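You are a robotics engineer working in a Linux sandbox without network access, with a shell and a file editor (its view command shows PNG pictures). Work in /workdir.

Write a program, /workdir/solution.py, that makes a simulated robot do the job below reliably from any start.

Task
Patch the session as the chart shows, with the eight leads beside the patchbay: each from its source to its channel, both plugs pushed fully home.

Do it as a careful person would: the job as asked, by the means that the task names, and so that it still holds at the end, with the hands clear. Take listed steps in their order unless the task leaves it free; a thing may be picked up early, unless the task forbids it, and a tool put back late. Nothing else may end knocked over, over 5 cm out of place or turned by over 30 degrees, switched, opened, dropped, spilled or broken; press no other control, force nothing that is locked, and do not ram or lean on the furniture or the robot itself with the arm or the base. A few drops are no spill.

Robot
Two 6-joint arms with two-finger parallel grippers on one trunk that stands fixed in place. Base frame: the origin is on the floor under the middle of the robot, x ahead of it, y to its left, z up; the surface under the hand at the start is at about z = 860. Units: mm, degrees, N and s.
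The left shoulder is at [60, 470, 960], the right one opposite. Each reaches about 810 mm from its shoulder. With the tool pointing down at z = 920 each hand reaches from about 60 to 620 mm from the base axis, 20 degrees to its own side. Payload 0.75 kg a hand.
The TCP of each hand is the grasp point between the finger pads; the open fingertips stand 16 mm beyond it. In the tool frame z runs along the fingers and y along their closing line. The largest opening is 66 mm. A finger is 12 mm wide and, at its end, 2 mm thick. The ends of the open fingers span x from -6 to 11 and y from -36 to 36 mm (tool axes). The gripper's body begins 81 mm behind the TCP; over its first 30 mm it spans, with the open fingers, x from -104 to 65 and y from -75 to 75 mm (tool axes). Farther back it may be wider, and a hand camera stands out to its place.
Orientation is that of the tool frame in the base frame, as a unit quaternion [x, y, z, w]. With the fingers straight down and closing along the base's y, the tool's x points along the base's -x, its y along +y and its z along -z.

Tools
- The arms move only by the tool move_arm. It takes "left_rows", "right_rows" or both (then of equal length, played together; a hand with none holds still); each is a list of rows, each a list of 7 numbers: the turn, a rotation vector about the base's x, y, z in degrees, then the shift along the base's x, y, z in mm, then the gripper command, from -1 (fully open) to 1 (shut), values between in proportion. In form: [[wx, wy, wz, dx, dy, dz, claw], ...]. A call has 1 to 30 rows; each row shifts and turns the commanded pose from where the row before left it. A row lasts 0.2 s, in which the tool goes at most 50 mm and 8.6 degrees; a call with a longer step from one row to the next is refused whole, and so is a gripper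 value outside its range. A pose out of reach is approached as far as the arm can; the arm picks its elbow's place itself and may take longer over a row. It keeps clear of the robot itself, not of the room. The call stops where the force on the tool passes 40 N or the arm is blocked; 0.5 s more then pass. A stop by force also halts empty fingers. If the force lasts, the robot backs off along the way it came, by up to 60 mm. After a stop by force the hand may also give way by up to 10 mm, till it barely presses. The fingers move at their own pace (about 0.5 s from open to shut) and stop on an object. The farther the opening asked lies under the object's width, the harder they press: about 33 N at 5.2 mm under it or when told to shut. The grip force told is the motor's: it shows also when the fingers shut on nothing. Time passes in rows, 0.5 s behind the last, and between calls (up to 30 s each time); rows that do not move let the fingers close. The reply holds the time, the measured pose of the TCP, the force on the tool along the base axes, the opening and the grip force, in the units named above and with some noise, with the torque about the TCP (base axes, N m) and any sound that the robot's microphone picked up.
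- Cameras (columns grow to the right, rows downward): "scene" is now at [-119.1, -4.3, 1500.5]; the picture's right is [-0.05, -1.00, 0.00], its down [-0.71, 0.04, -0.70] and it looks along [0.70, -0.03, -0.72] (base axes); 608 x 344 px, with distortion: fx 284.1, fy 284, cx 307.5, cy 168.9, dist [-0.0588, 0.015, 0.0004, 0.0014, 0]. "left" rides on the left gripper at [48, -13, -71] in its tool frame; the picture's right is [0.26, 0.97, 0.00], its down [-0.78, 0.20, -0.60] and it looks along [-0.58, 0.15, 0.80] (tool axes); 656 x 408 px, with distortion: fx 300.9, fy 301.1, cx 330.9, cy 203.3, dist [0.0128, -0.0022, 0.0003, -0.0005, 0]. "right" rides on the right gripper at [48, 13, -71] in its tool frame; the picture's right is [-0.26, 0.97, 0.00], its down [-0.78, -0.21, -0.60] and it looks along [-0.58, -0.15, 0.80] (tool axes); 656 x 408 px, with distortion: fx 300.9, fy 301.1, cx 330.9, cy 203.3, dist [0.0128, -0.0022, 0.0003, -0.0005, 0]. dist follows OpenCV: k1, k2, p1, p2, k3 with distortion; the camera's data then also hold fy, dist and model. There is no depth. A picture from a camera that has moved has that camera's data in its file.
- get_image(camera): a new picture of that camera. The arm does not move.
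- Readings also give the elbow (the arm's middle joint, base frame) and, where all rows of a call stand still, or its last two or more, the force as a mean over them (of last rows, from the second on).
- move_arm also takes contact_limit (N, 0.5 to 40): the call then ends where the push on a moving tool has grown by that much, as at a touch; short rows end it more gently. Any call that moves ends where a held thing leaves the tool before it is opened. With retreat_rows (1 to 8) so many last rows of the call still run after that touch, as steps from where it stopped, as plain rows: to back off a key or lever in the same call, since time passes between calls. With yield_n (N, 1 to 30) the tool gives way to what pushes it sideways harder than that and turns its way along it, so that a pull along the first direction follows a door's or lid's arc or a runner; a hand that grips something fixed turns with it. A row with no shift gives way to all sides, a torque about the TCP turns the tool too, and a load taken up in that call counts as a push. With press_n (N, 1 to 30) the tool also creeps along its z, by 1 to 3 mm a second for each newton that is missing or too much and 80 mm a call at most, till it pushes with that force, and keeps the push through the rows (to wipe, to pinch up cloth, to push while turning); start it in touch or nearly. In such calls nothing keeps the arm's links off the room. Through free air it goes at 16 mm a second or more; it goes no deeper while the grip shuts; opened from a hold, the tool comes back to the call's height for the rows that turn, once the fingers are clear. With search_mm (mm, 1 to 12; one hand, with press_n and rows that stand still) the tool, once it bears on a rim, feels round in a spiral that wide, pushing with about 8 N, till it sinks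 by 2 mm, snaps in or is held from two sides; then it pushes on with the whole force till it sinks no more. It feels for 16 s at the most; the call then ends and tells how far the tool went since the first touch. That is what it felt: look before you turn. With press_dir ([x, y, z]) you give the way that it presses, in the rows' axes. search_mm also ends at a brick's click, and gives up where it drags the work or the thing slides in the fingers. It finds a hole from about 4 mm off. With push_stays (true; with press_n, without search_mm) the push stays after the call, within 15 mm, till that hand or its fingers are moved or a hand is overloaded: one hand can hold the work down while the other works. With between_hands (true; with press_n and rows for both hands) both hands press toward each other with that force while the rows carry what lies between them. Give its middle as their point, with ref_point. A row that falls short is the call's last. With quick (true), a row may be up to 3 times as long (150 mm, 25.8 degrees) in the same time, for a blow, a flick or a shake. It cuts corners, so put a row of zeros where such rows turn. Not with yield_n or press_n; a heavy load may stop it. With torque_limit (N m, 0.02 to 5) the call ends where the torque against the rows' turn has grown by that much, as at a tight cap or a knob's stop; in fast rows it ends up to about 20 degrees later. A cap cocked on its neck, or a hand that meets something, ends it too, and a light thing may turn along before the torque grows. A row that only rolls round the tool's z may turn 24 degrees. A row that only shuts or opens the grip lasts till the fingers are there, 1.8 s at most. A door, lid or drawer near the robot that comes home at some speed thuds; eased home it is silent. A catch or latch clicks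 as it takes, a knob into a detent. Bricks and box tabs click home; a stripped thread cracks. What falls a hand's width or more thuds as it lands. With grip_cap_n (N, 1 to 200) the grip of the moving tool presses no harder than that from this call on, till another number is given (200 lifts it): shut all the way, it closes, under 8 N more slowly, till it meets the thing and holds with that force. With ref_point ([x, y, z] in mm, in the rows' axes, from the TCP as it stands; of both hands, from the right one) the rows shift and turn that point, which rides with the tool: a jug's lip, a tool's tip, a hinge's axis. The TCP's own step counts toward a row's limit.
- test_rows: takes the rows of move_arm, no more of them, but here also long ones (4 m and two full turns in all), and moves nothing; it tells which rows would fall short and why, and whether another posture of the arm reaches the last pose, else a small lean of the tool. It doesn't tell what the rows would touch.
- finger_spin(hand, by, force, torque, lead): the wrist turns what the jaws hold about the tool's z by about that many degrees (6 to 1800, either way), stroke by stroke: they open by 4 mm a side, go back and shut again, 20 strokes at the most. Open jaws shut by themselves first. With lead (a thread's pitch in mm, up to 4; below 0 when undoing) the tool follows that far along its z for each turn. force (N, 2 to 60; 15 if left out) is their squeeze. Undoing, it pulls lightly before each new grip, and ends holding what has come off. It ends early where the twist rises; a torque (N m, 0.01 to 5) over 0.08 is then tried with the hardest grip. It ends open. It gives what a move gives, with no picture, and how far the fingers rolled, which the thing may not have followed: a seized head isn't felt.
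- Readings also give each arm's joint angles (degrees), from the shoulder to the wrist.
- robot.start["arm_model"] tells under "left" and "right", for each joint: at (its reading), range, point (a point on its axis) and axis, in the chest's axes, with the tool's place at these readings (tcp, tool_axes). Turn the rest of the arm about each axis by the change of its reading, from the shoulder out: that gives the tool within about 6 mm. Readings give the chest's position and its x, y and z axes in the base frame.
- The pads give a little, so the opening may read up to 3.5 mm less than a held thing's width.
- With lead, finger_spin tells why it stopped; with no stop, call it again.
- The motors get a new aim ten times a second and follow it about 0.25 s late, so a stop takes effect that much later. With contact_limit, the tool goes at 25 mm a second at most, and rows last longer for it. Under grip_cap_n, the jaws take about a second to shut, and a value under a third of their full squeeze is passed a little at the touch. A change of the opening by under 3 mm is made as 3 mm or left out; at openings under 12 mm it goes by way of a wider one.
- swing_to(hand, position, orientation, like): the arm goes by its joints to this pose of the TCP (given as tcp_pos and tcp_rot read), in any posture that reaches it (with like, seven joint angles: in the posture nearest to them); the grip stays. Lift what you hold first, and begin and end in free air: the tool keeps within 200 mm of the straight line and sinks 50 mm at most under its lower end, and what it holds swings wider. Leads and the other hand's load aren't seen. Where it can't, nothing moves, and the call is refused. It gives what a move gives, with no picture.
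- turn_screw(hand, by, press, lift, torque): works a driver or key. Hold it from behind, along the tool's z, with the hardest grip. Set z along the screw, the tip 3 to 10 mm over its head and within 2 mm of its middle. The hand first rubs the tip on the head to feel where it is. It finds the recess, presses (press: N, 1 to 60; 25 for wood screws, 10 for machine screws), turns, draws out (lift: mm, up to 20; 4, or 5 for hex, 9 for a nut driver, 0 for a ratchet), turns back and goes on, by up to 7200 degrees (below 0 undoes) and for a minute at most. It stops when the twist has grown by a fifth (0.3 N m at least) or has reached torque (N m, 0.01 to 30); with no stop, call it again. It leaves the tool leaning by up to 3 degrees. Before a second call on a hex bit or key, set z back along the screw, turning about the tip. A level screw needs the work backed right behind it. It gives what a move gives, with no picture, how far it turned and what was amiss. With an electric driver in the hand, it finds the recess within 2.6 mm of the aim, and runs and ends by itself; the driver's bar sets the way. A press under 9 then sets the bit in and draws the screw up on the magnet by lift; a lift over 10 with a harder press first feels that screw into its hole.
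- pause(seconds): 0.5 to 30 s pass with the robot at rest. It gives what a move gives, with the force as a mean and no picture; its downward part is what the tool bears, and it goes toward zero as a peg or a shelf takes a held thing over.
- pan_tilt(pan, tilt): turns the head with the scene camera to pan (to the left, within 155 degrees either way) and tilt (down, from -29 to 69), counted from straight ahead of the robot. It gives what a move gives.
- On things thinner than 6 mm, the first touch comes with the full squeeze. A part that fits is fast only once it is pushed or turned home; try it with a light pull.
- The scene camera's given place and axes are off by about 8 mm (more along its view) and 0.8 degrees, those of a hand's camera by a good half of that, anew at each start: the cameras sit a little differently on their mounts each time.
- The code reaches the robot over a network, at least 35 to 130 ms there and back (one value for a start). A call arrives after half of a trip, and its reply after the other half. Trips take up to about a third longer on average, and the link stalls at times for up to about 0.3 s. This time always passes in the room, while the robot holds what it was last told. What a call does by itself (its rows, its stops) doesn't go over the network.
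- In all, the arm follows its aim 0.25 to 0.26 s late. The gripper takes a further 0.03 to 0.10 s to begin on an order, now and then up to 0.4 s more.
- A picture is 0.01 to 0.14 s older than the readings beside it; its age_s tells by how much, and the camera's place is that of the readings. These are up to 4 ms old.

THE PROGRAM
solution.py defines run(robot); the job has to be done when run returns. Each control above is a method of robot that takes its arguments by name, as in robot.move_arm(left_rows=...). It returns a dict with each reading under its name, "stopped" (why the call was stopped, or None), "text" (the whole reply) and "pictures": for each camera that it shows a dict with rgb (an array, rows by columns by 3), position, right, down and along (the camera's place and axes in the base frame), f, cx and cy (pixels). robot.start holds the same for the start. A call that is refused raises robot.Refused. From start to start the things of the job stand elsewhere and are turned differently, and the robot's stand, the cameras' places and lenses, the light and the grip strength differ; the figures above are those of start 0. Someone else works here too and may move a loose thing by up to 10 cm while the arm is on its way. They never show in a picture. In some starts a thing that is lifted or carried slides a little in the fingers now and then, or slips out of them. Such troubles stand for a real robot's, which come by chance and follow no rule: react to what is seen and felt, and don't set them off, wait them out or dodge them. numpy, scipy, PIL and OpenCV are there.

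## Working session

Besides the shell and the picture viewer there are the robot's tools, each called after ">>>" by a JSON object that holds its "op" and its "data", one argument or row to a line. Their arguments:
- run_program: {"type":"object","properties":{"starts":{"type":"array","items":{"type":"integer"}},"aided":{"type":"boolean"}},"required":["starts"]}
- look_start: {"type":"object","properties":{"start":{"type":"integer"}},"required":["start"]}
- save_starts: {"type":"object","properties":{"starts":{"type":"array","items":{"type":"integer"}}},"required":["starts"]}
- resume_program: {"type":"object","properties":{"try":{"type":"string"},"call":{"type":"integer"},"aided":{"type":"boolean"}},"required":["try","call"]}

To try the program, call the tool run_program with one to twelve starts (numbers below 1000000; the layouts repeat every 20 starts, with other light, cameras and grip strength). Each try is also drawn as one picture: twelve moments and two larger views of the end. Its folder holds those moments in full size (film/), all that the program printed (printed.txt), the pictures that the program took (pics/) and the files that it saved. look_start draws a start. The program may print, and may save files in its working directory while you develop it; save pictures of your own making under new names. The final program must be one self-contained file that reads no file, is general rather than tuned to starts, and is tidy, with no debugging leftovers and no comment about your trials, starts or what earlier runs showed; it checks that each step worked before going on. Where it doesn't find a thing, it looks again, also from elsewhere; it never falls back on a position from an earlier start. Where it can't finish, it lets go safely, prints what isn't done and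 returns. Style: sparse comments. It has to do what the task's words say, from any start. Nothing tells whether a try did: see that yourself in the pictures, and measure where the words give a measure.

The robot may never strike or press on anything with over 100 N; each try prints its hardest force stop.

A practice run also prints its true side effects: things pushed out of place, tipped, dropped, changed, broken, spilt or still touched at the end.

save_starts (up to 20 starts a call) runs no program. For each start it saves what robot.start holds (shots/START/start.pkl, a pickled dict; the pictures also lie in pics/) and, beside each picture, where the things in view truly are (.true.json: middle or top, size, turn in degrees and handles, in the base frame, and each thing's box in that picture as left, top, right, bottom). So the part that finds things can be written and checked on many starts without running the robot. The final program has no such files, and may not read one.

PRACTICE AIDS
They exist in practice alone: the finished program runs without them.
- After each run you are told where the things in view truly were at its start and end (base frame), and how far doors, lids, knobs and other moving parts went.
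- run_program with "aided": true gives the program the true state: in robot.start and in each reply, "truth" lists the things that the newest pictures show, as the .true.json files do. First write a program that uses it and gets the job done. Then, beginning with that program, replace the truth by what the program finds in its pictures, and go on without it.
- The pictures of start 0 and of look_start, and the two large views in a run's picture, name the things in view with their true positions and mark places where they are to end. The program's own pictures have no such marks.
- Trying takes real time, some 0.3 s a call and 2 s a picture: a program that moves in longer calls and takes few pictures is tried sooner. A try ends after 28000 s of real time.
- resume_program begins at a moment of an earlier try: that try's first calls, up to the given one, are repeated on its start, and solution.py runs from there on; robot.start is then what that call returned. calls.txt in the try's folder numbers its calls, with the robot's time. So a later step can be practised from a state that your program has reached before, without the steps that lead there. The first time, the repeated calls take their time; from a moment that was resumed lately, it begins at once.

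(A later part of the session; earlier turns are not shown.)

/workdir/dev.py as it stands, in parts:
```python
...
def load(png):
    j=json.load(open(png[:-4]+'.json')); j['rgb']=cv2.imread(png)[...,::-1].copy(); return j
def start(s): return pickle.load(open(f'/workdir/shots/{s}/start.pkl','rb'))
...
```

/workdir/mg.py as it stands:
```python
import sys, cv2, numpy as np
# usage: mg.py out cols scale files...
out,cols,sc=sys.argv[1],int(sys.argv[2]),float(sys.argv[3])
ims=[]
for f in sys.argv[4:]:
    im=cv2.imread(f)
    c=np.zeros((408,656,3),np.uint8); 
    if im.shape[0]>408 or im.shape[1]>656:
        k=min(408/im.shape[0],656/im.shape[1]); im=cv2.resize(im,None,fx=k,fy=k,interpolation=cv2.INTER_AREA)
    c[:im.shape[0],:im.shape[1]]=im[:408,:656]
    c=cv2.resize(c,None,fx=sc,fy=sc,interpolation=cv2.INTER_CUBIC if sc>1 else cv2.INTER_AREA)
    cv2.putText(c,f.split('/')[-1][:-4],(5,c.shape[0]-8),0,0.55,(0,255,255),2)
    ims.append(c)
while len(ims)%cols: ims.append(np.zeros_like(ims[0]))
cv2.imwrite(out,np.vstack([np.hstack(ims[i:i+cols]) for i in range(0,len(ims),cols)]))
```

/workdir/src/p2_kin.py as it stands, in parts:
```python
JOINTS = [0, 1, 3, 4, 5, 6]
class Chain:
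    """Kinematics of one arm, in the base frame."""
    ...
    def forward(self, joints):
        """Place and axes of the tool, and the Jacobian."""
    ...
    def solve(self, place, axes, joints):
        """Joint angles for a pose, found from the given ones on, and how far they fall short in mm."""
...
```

View /workdir/v/a.png

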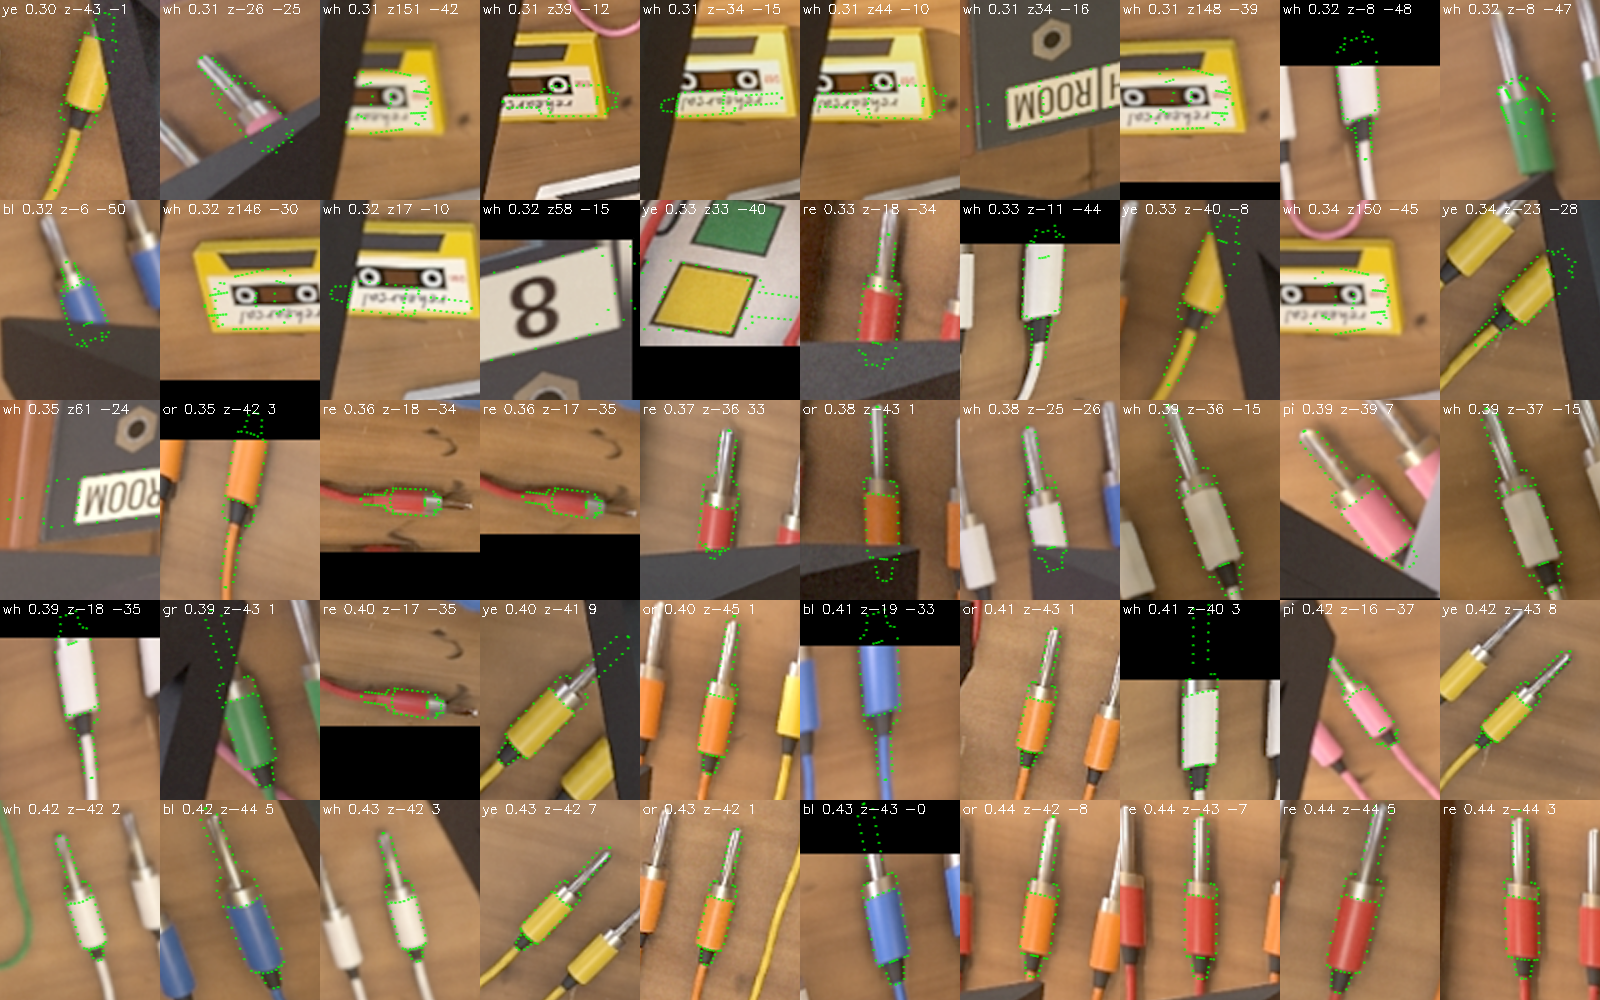

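```bash
cd /workdir && head -c 900 runs/011_start0/calls.txt; echo; ls runs/00[4-9]_start0 runs/010_start0 | tr '\n' ' '; cat t5.py; cat xlib.py | head -50
```

```text
1 2.2 s move_arm
2 4.6 s move_arm
3 4.6 s get_image
4 5.0 s get_image
5 6.4 s move_arm
6 6.5 s get_image
7 9.9 s move_arm
8 10.0 s get_image
9 13.9 s move_arm
10 13.9 s get_image
11 17.3 s move_arm
12 17.3 s get_image
13 18.9 s get_image
14 20.6 s move_arm
15 20.6 s get_image
16 24.2 s move_arm
17 24.2 s get_image
18 28.3 s move_arm
19 28.4 s get_image
20 31.1 s move_arm
21 31.2 s get_image
22 34.5 s move_arm
23 34.6 s get_image
24 36.6 s move_arm
25 37.6 s move_arm
26 37.6 s get_image
27 41.4 s move_arm
28 41.5 s get_image
29 44.1 s move_arm
30 44.1 s get_image
31 45.4 s move_arm
32 46.8 s move_arm
33 46.9 s get_image
34 51.9 s move_arm
35 51.9 s get_image
36 53.1 s move_arm
37 53.2 s get_image
38 54.7 s move_arm
39 54.8 s get_image
40 55.9 s move_arm
41 56.0 s get_image
42 57.0 s move_arm
43 57.0 s get_image
44 58.1 s move_arm
45 67.0 s move_arm
46 67.0 s get_image
47 70.2 s move_arm
4
runs/004_start0: calls.txt film film.png im log.pkl pics printed.txt solution.py  runs/005_start0: calls.txt film film.png im log.pkl pics printed.txt solution.py  runs/006_start0: calls.txt film film.png im log.pkl pics printed.txt solution.py  runs/008_start0: calls.txt film film.png im log.pkl pics printed.txt solution.py  runs/009_start0: calls.txt film film.png fr.pkl im log.pkl pics printed.txt solution.py  runs/010_start0: calls.txt film film.png im log.pkl pics printed.txt solution.py from dev import *
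SH={(0,'left'):[.5,-1.3,-2.1],(0,'right'):[0,3,2.7],(1,'left'):[8.3,2.4,-6.3],(1,'right'):[2,-1,-.6],(17,'left'):[4.4,.85,-7.2],(17,'right'):[-3.7,1,8.1]}
DATA={}
for s in (0,1,17):
    st=start(s); o,yaw,q=find_bay(View(st['pictures']['scene']),910); L=logpics(f'010_start{s}')
    for h in ('left','right'):
        K=Chain(st['arm_model'][h],np.array(st['chest position']),st['chest axes'])
        m=View(st['pictures'][h]).within(np.array(st[h+'_tcp_pos']),Rotation.from_quat(st[h+'_tcp_rot']).as_matrix())
        rows=[]
        for e in L:
            if f'_{h[0]}_p' not in e['img']: continue
            v=View(e['pic']); A=v.axes@m.axes.T; p=v.place-A@m.place
            q=K.solve(p,A,np.radians(np.array(e['r'][h+'_joint angles'])[JOINTS]))[0]
            mp=m.place+SH[s,h]
            prior=v.at(p+A@mp,v.axes).within(o,about_z(yaw))
            r=register(prior,28,(15,4))
            if r is None: print('none'); continue
            B=r[0].axes@m.axes.T; b=r[0].place-B@mp
            e6=np.r_[about_z(yaw)@b+o-p,np.degrees(turn_of(about_z(yaw)@B@A.T))]
            print(s,h[0],np.degrees(q).round(),r[1],e6,np.sqrt(np.diag(r[2]))[[0,2,3]])
            rows.append((q,b,B))
        DATA[s,h]=(K,rows,o,yaw)
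        def res(x,rows=rows):
            out=[]
            for q,b,B in rows:
                p,A,_=K.forward(q+np.radians(x[:6])); Z=about_z(yaw+x[9])
                out.append(np.r_[Z.T@(p-o-x[6:9])-b,np.degrees(turn_of(Z.T@A@B.T))*2])
            return np.r_[np.ravel(out),x[:6]/3,x[6:9]/10,x[9]/1.5]
        f=least_squares(res,np.zeros(10)); R=f.fun[:-10].reshape(-1,6); R[:,3:]/=2
        print('  fit',f.x,'rms',R.std(0),'max',np.abs(R).max(0))
pickle.dump({k:v[1:] for k,v in DATA.items()},open('reg.pkl','wb'))
import time, pickle, os, json
import numpy as np, cv2
from scipy.spatial.transform import Rotation as Rot
np.set_printoptions(precision=1, suppress=True, linewidth=200)
DOWN=Rot.from_quat([0,1,0,0])
def ori(yaw=0,pitch=0):
    return Rot.from_euler('z',yaw,degrees=True)*Rot.from_euler('y',pitch,degrees=True)*DOWN
def claw(gap): return float(np.clip(1-2*gap/66,-1,1))
class X:
    def __init__(s,robot):
        s.robot=robot; s.r=robot.start; s.n=0; s.log=[]
        s.cmd={h:s.pose(h) for h in ('left','right')}
        s.g={h:(1 if s.r[h+'_grip_force']>5 else claw(s.r[h+'_finger_gap'])) for h in s.cmd}
    def pose(s,h): return np.array(s.r[h+'_tcp_pos']), Rot.from_quat(s.r[h+'_tcp_rot'])
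    def call(s,h,rows,**kw):
        r=s.robot.move_arm(**{h+'_rows':[[float(v) for v in w] for w in rows]},**kw); s.r=r; s.n+=1
        p,R=s.cmd[h]
        for w in rows: p=p+np.array(w[3:6]); R=Rot.from_rotvec(w[:3],degrees=True)*R
        s.cmd[h]=(p,R); s.g[h]=rows[-1][6]
        q,Q=s.pose(h)
        print(s.n,h,'at',q,'err',q-p,(Q*R.inv()).as_rotvec(degrees=True),'F',r[h+'_contact_force'],'gap',r[h+'_finger_gap'],r[h+'_grip_force'],'t',r['clock'],r['stopped'],flush=True)
        extra={k:v for k,v in r.items() if k not in s.robot.start and 'mean force' not in k and 'allow' not in k}
        if extra: print('   ',extra)
        if r['stopped'] or np.linalg.norm(q-p)>20:
            print('   TEXT',[l for l in r['text'].split('\n') if not l.startswith(('left_','right_','chest','head'))]); s.cmd[h]=(q,Q)
        s.log.append(dict(h=h,rows=rows,kw=kw,cmd=(p,R.as_quat()),r={k:v for k,v in r.items() if k!='pictures'}))
        return r
    def go(s,h,p,R=None,gap=None,v=35,hold=0,**kw):
        p0,R0=s.cmd[h]; R=R0 if R is None else R
        g=s.g[h] if gap is None else claw(gap)
        d=np.array(p,float)-p0; w=(R*R0.inv()).as_rotvec(degrees=True)
        n=int(max(np.linalg.norm(d)/v,np.linalg.norm(w)/8))+1
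        return s.call(h,[[*(w/n),*(d/n),g]]*n+[[0,0,0,0,0,0,g]]*hold,**kw)
    def by(s,h,d,**kw): return s.go(h,s.cmd[h][0]+np.array(d,float),**kw)
    def img(s,c,tag=''):
        r=s.robot.get_image(camera=c); s.n+=1
        p=r['pictures'][c]; s.truth=r.get('truth')
        os.makedirs('im',exist_ok=True); cv2.imwrite(f'im/{s.n:03d}_{c[0]}_{tag}.png',p['rgb'][...,::-1])
        s.log.append(dict(img=f'im/{s.n:03d}_{c[0]}_{tag}.png',pic={k:v for k,v in p.items() if k!='rgb'},truth=s.truth,r={k:v for k,v in s.r.items() if k!='pictures'}))
        return p
    def show(s,name):
        T=s.truth['things'] if isinstance(s.truth,dict) else s.truth
        for t in T or []:
            if name in t['name']: print('    T',{k:v for k,v in t.items() if k not in('size','box')})
    def save(s): pickle.dump(s.log,open('log.pkl','wb'))
def ray(p,u):
    K=np.array([[p['f'],0,p['cx']],[0,p['fy'],p['cy']],[0,0,1]])
    n=cv2.undistortPoints(np.array(u,float).reshape(1,1,2),K,np.array(p['dist'],float)).ravel()
    return np.array(p['right'])*n[0]+np.array(p['down'])*n[1]+np.array(p['along'])
def onplane(p,u,z):
```

```bash
cd /workdir && cat > t15.py <<'E'
from dev import *
# joint torque (from the wrench read) against command minus reading
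np.set_printoptions(precision=2,suppress=True,linewidth=200)
for run,s in (('005_start0',0),('006_start0',0),('008_start0',0),('007_start1',1),('010_start12',12)):
    st=start(s); X=[];Y=[]
    for e in pickle.load(open(f'runs/{run}/log.pkl','rb')):
        if 'cmd' not in e or e['r']['stopped'] or any(k in e['kw'] for k in('press_n','yield_n')): continue
        h=e['h']; r=e['r']; K=Chain(st['arm_model'][h],np.array(st['chest position']),st['chest axes'])
        q=K.solve(np.array(r[h+'_tcp_pos']),Rotation.from_quat(r[h+'_tcp_rot']).as_matrix(),np.radians(r[h+'_joint angles'])[JOINTS])[0]
        c=K.solve(e['cmd'][0],Rotation.from_quat(e['cmd'][1]).as_matrix(),q)[0]; J=K.forward(q)[2]
        tau=-(J[:3].T@np.array(r[h+'_contact_force'])/1000+J[3:].T@np.array(r[h+'_torque']))
        X.append(np.degrees(c-q)); Y.append(tau)
    X,Y=np.array(X),np.array(Y); print(run,len(X))
    if run=='008_start0':
        for x,y in zip(X,Y): print(x,y)
    for j in range(6):
        k,b=np.polyfit(Y[:,j],X[:,j],1); print('  j',j,'deg/Nm %.2f off %.2f res %.2f'%(k,b,np.std(X[:,j]-k*Y[:,j]-b)),'range',np.percentile(X[:,j],[0,100]),np.percentile(Y[:,j],[0,100]))
E
python3 t15.py
```

```text
005_start0 10
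  j 0 deg/Nm 0.42 off 0.56 res 0.56 range [-0.65  1.21] [-0.57  0.41]
  j 1 deg/Nm 0.33 off 0.03 res 0.23 range [-0.67  0.68] [-1.46  1.83]
  j 2 deg/Nm 0.19 off -0.05 res 0.62 range [-1.07  0.68] [-3.    2.02]
  j 3 deg/Nm 1.62 off 0.16 res 0.67 range [-0.96  1.84] [-0.48  0.37]
  j 4 deg/Nm 0.16 off -0.90 res 0.76 range [-1.89  0.17] [-1.64  0.64]
  j 5 deg/Nm 4.32 off -0.71 res 0.68 range [-1.8   0.41] [-0.07  0.12]
006_start0 24
  j 0 deg/Nm -0.07 off -0.08 res 0.25 range [-0.94  0.12] [-1.42  1.19]
  j 1 deg/Nm 0.13 off -0.80 res 0.70 range [-1.93  1.99] [-1.95 15.16]
  j 2 deg/Nm 0.16 off -0.03 res 0.63 range [-1.45  1.45] [-3.54  6.89]
  j 3 deg/Nm 0.05 off -0.02 res 0.29 range [-0.42  0.65] [-0.6   0.96]
  j 4 deg/Nm -0.44 off -0.66 res 0.98 range [-2.12  1.74] [-2.22  0.69]
  j 5 deg/Nm 3.44 off -0.06 res 0.38 range [-0.91  0.78] [-0.13  0.22]
008_start0 8
[-0.04 -0.54 -0.11 -0.8  -0.3   0.93] [-0.68  5.72  2.76 -0.04 -1.94  0.16]
[-0.04 -1.   -0.06 -0.59 -0.19  0.77] [-0.65  3.52  2.88 -0.08 -1.58  0.15]
[-0.03 -1.41 -0.05 -0.32 -0.1   0.55] [-0.13  2.66  3.29 -0.16 -1.34  0.17]
[ 0.06 -1.81 -0.07  0.26 -0.05  0.17] [-0.25  0.63  2.7  -0.13 -0.93  0.16]
[-0.01 -2.2  -0.07  0.33  0.17  0.14] [-0.48 -1.18  3.38 -0.14 -0.75  0.19]
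[-0.05 -2.65 -0.11  0.16  0.17  0.35] [ 0.06 -2.68  3.11 -0.21 -0.28  0.17]
[ 0.   -0.42  0.03  0.56  0.09 -0.42] [-0.31 -3.96  4.05 -0.16 -0.28  0.29]
[-0.12 -0.74 -0.07  0.52  0.31 -0.37] [ 0.16 -5.16  2.61 -0.13  0.26  0.2 ]
  j 0 deg/Nm -0.06 off -0.04 res 0.04 range [-0.12  0.06] [-0.68  0.16]
  j 1 deg/Nm 0.03 off -1.34 res 0.76 range [-2.65 -0.42] [-5.16  5.72]
  j 2 deg/Nm 0.07 off -0.28 res 0.03 range [-0.11  0.03] [2.61 4.05]
  j 3 deg/Nm -6.39 off -0.82 res 0.36 range [-0.8   0.56] [-0.21 -0.04]
  j 4 deg/Nm 0.27 off 0.24 res 0.06 range [-0.3   0.31] [-1.94  0.26]
  j 5 deg/Nm -8.19 off 1.79 res 0.28 range [-0.42  0.93] [0.15 0.29]
007_start1 0Traceback (most recent call last):
  File "/workdir/t15.py", line 17, in <module>
    k,b=np.polyfit(Y[:,j],X[:,j],1); print('  j',j,'deg/Nm %.2f off %.2f res %.2f'%(k,b,np.std(X[:,j]-k*Y[:,j]-b)),'range',np.percentile(X[:,j],[0,100]),np.percentile(Y[:,j],[0,100]))
                   ~^^^^^
IndexError: too many indices for array: array is 1-dimensional, but 2 were indexed
```

```bash
cd /workdir && for s in 3 12; do sed -n '/== point/,$p' runs/011_start$s/log.txt | head -24 | cut -c1-170; done; python3 mg.py v/a.png 3 0.7 runs/011_start3/im/00{26,28,30}_l.png runs/011_start1/im/00{28,30,58}_l.png
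```

```text
[21 31] == point
[21 31] grasp 8.6 28 [-10.   0.]
[22 35] mv l 7  [406.3 286.8 919.7] F [2.  0.3 4.4] gap 49.9 0.1   
[23 35] img left
[23 35]    look l [ -9.8 237.    8.7] marks None reach 16.0 moved [0. 0. 0.]
[23 35]    plugs red [(array([ 16., 240., -51.]), -177, 0.74)]
[23 35] grasp 8.66 28 [  0. -10.]
[23 35]    tight [28. 23. 19. 16. 14. 10.  3.  1. -2.]
[24 37] mv l 8  [434.1 294.3 878.3] F [-3.6  3.3 23.2] gap 28.3 0.4   
[24 37] picked at [ 4.5 -2.7 19.2]
[25 38] mv l 1  [435.6 297.3 877.3] F [-6.   4.9 18.2] gap 11.8 32.7   
[26 38] img left
[26 38]    look l [ 19.9 249.8 -33.1] marks None reach 16.0 moved [0. 0. 0.]
[26 38]    held [ 6.2  0.9 16. ] angle 87.73 side 0.98 q 0.38 tip [-34.3 244.7 -55.7] [([416.0, 296.0, 867.0], 90), ([415.0, 252.0, 866.0], 90)]
[27 43] mv l 19  [418.2 273.8 924.9] F [-0.7  1.9  8. ] gap 12.0 33.1   
[28 43] img left
[28 43]    look l [  2.2 224.8  12.1] marks None reach 16.0 moved [0. 0. 0.]
[29 46] mv l 10 {'grip_cap_n': 8} [412.  250.1 951.3] F [10.  -7.1  0.4] gap 12.4 8.9   
[30 46] img left
[30 46]    look l [ -1.3 201.   40.9] marks None reach 16.0 moved [0. 0. 0.]
[31 46] mv l 1 {'grip_cap_n': 200} [412.1 250.2 951.4] F [ 8.9 -6.5  0.5] gap 11.8 32.9   
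[32 48] mv l 4  [ 417.9  261.2 1033.1] F [-0.5  0.  -4.7] gap 11.8 33.0   
[33 48] img left
[33 48]    look l [  3.6 212.7 123. ] marks None reach 16.0 moved [0. 0. 0.]
[21 31] == point
[21 31] grasp 9.67 28 [-10.   0.]
[22 35] mv l 7  [295.6 217.3 919.7] F [1.7 0.  4.4] gap 50.0 0.0   
[23 35] img left
[23 35]    look l [ -3.3 245.7   7.7] marks None reach 14.0 moved [0. 0. 0.]
[23 35]    plugs red [(array([ 11., 239., -47.]), -179, 0.74), (array([ 11., 202., -47.]), 178, 0.58)]
[23 35] grasp 9.41 28 [ 0. -5.]
[23 35]    tight [33. 28. 23. 19. 16.  8.  3.  2.]
[24 37] mv l 7  [316.6 211.1 879.8] F [-2.1  1.9 24.2] gap 28.5 1.0   
[24 37] picked at [ 5.3  1.5 14.2]
[25 38] mv l 1  [318.2 217.5 878.9] F [-6.7 11.2 23.3] gap 11.8 32.8   
[26 38] img left
[26 38]    look l [ 17.1 245.2 -33.5] marks None reach 15.0 moved [0. 0. 0.]
[26 38]    held [ 8.4 -0.  10.1] angle 94.97 side 0.08 q 0.38 tip [-40.6 243.4 -42.4] [([302.0, 224.0, 867.0], 91), ([301.0, 182.0, 866.0], 90)]
[27 43] mv l 18  [299.6 196.5 918.8] F [-0.6  2.5  8. ] gap 12.0 32.8   
[28 43] img left
[28 43]    look l [  0.4 223.4   9.7] marks None reach 15.0 moved [0. 0. 0.]
[29 46] mv l 9 {'grip_cap_n': 8} [299.  173.4 945.5] F [  6.6 -10.1  -0.8] gap 12.5 8.8   
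[30 46] img left
[30 46]    look l [ -0.4 200.1  34.2] marks None reach 15.0 moved [0. 0. 0.]
[31 47] mv l 1 {'grip_cap_n': 200} [298.4 174.2 945.8] F [ 3.4 -5.6 -2.8] gap 11.8 32.5   
[32 49] mv l 4  [ 300.7  183.9 1026.4] F [ 0.8 -0.4 -6.8] gap 11.8 32.5   
[33 49] img left
[33 49]    look l [  0.9 210.7 115.9] marks None reach 14.0 moved [0. 0. 0.]
```

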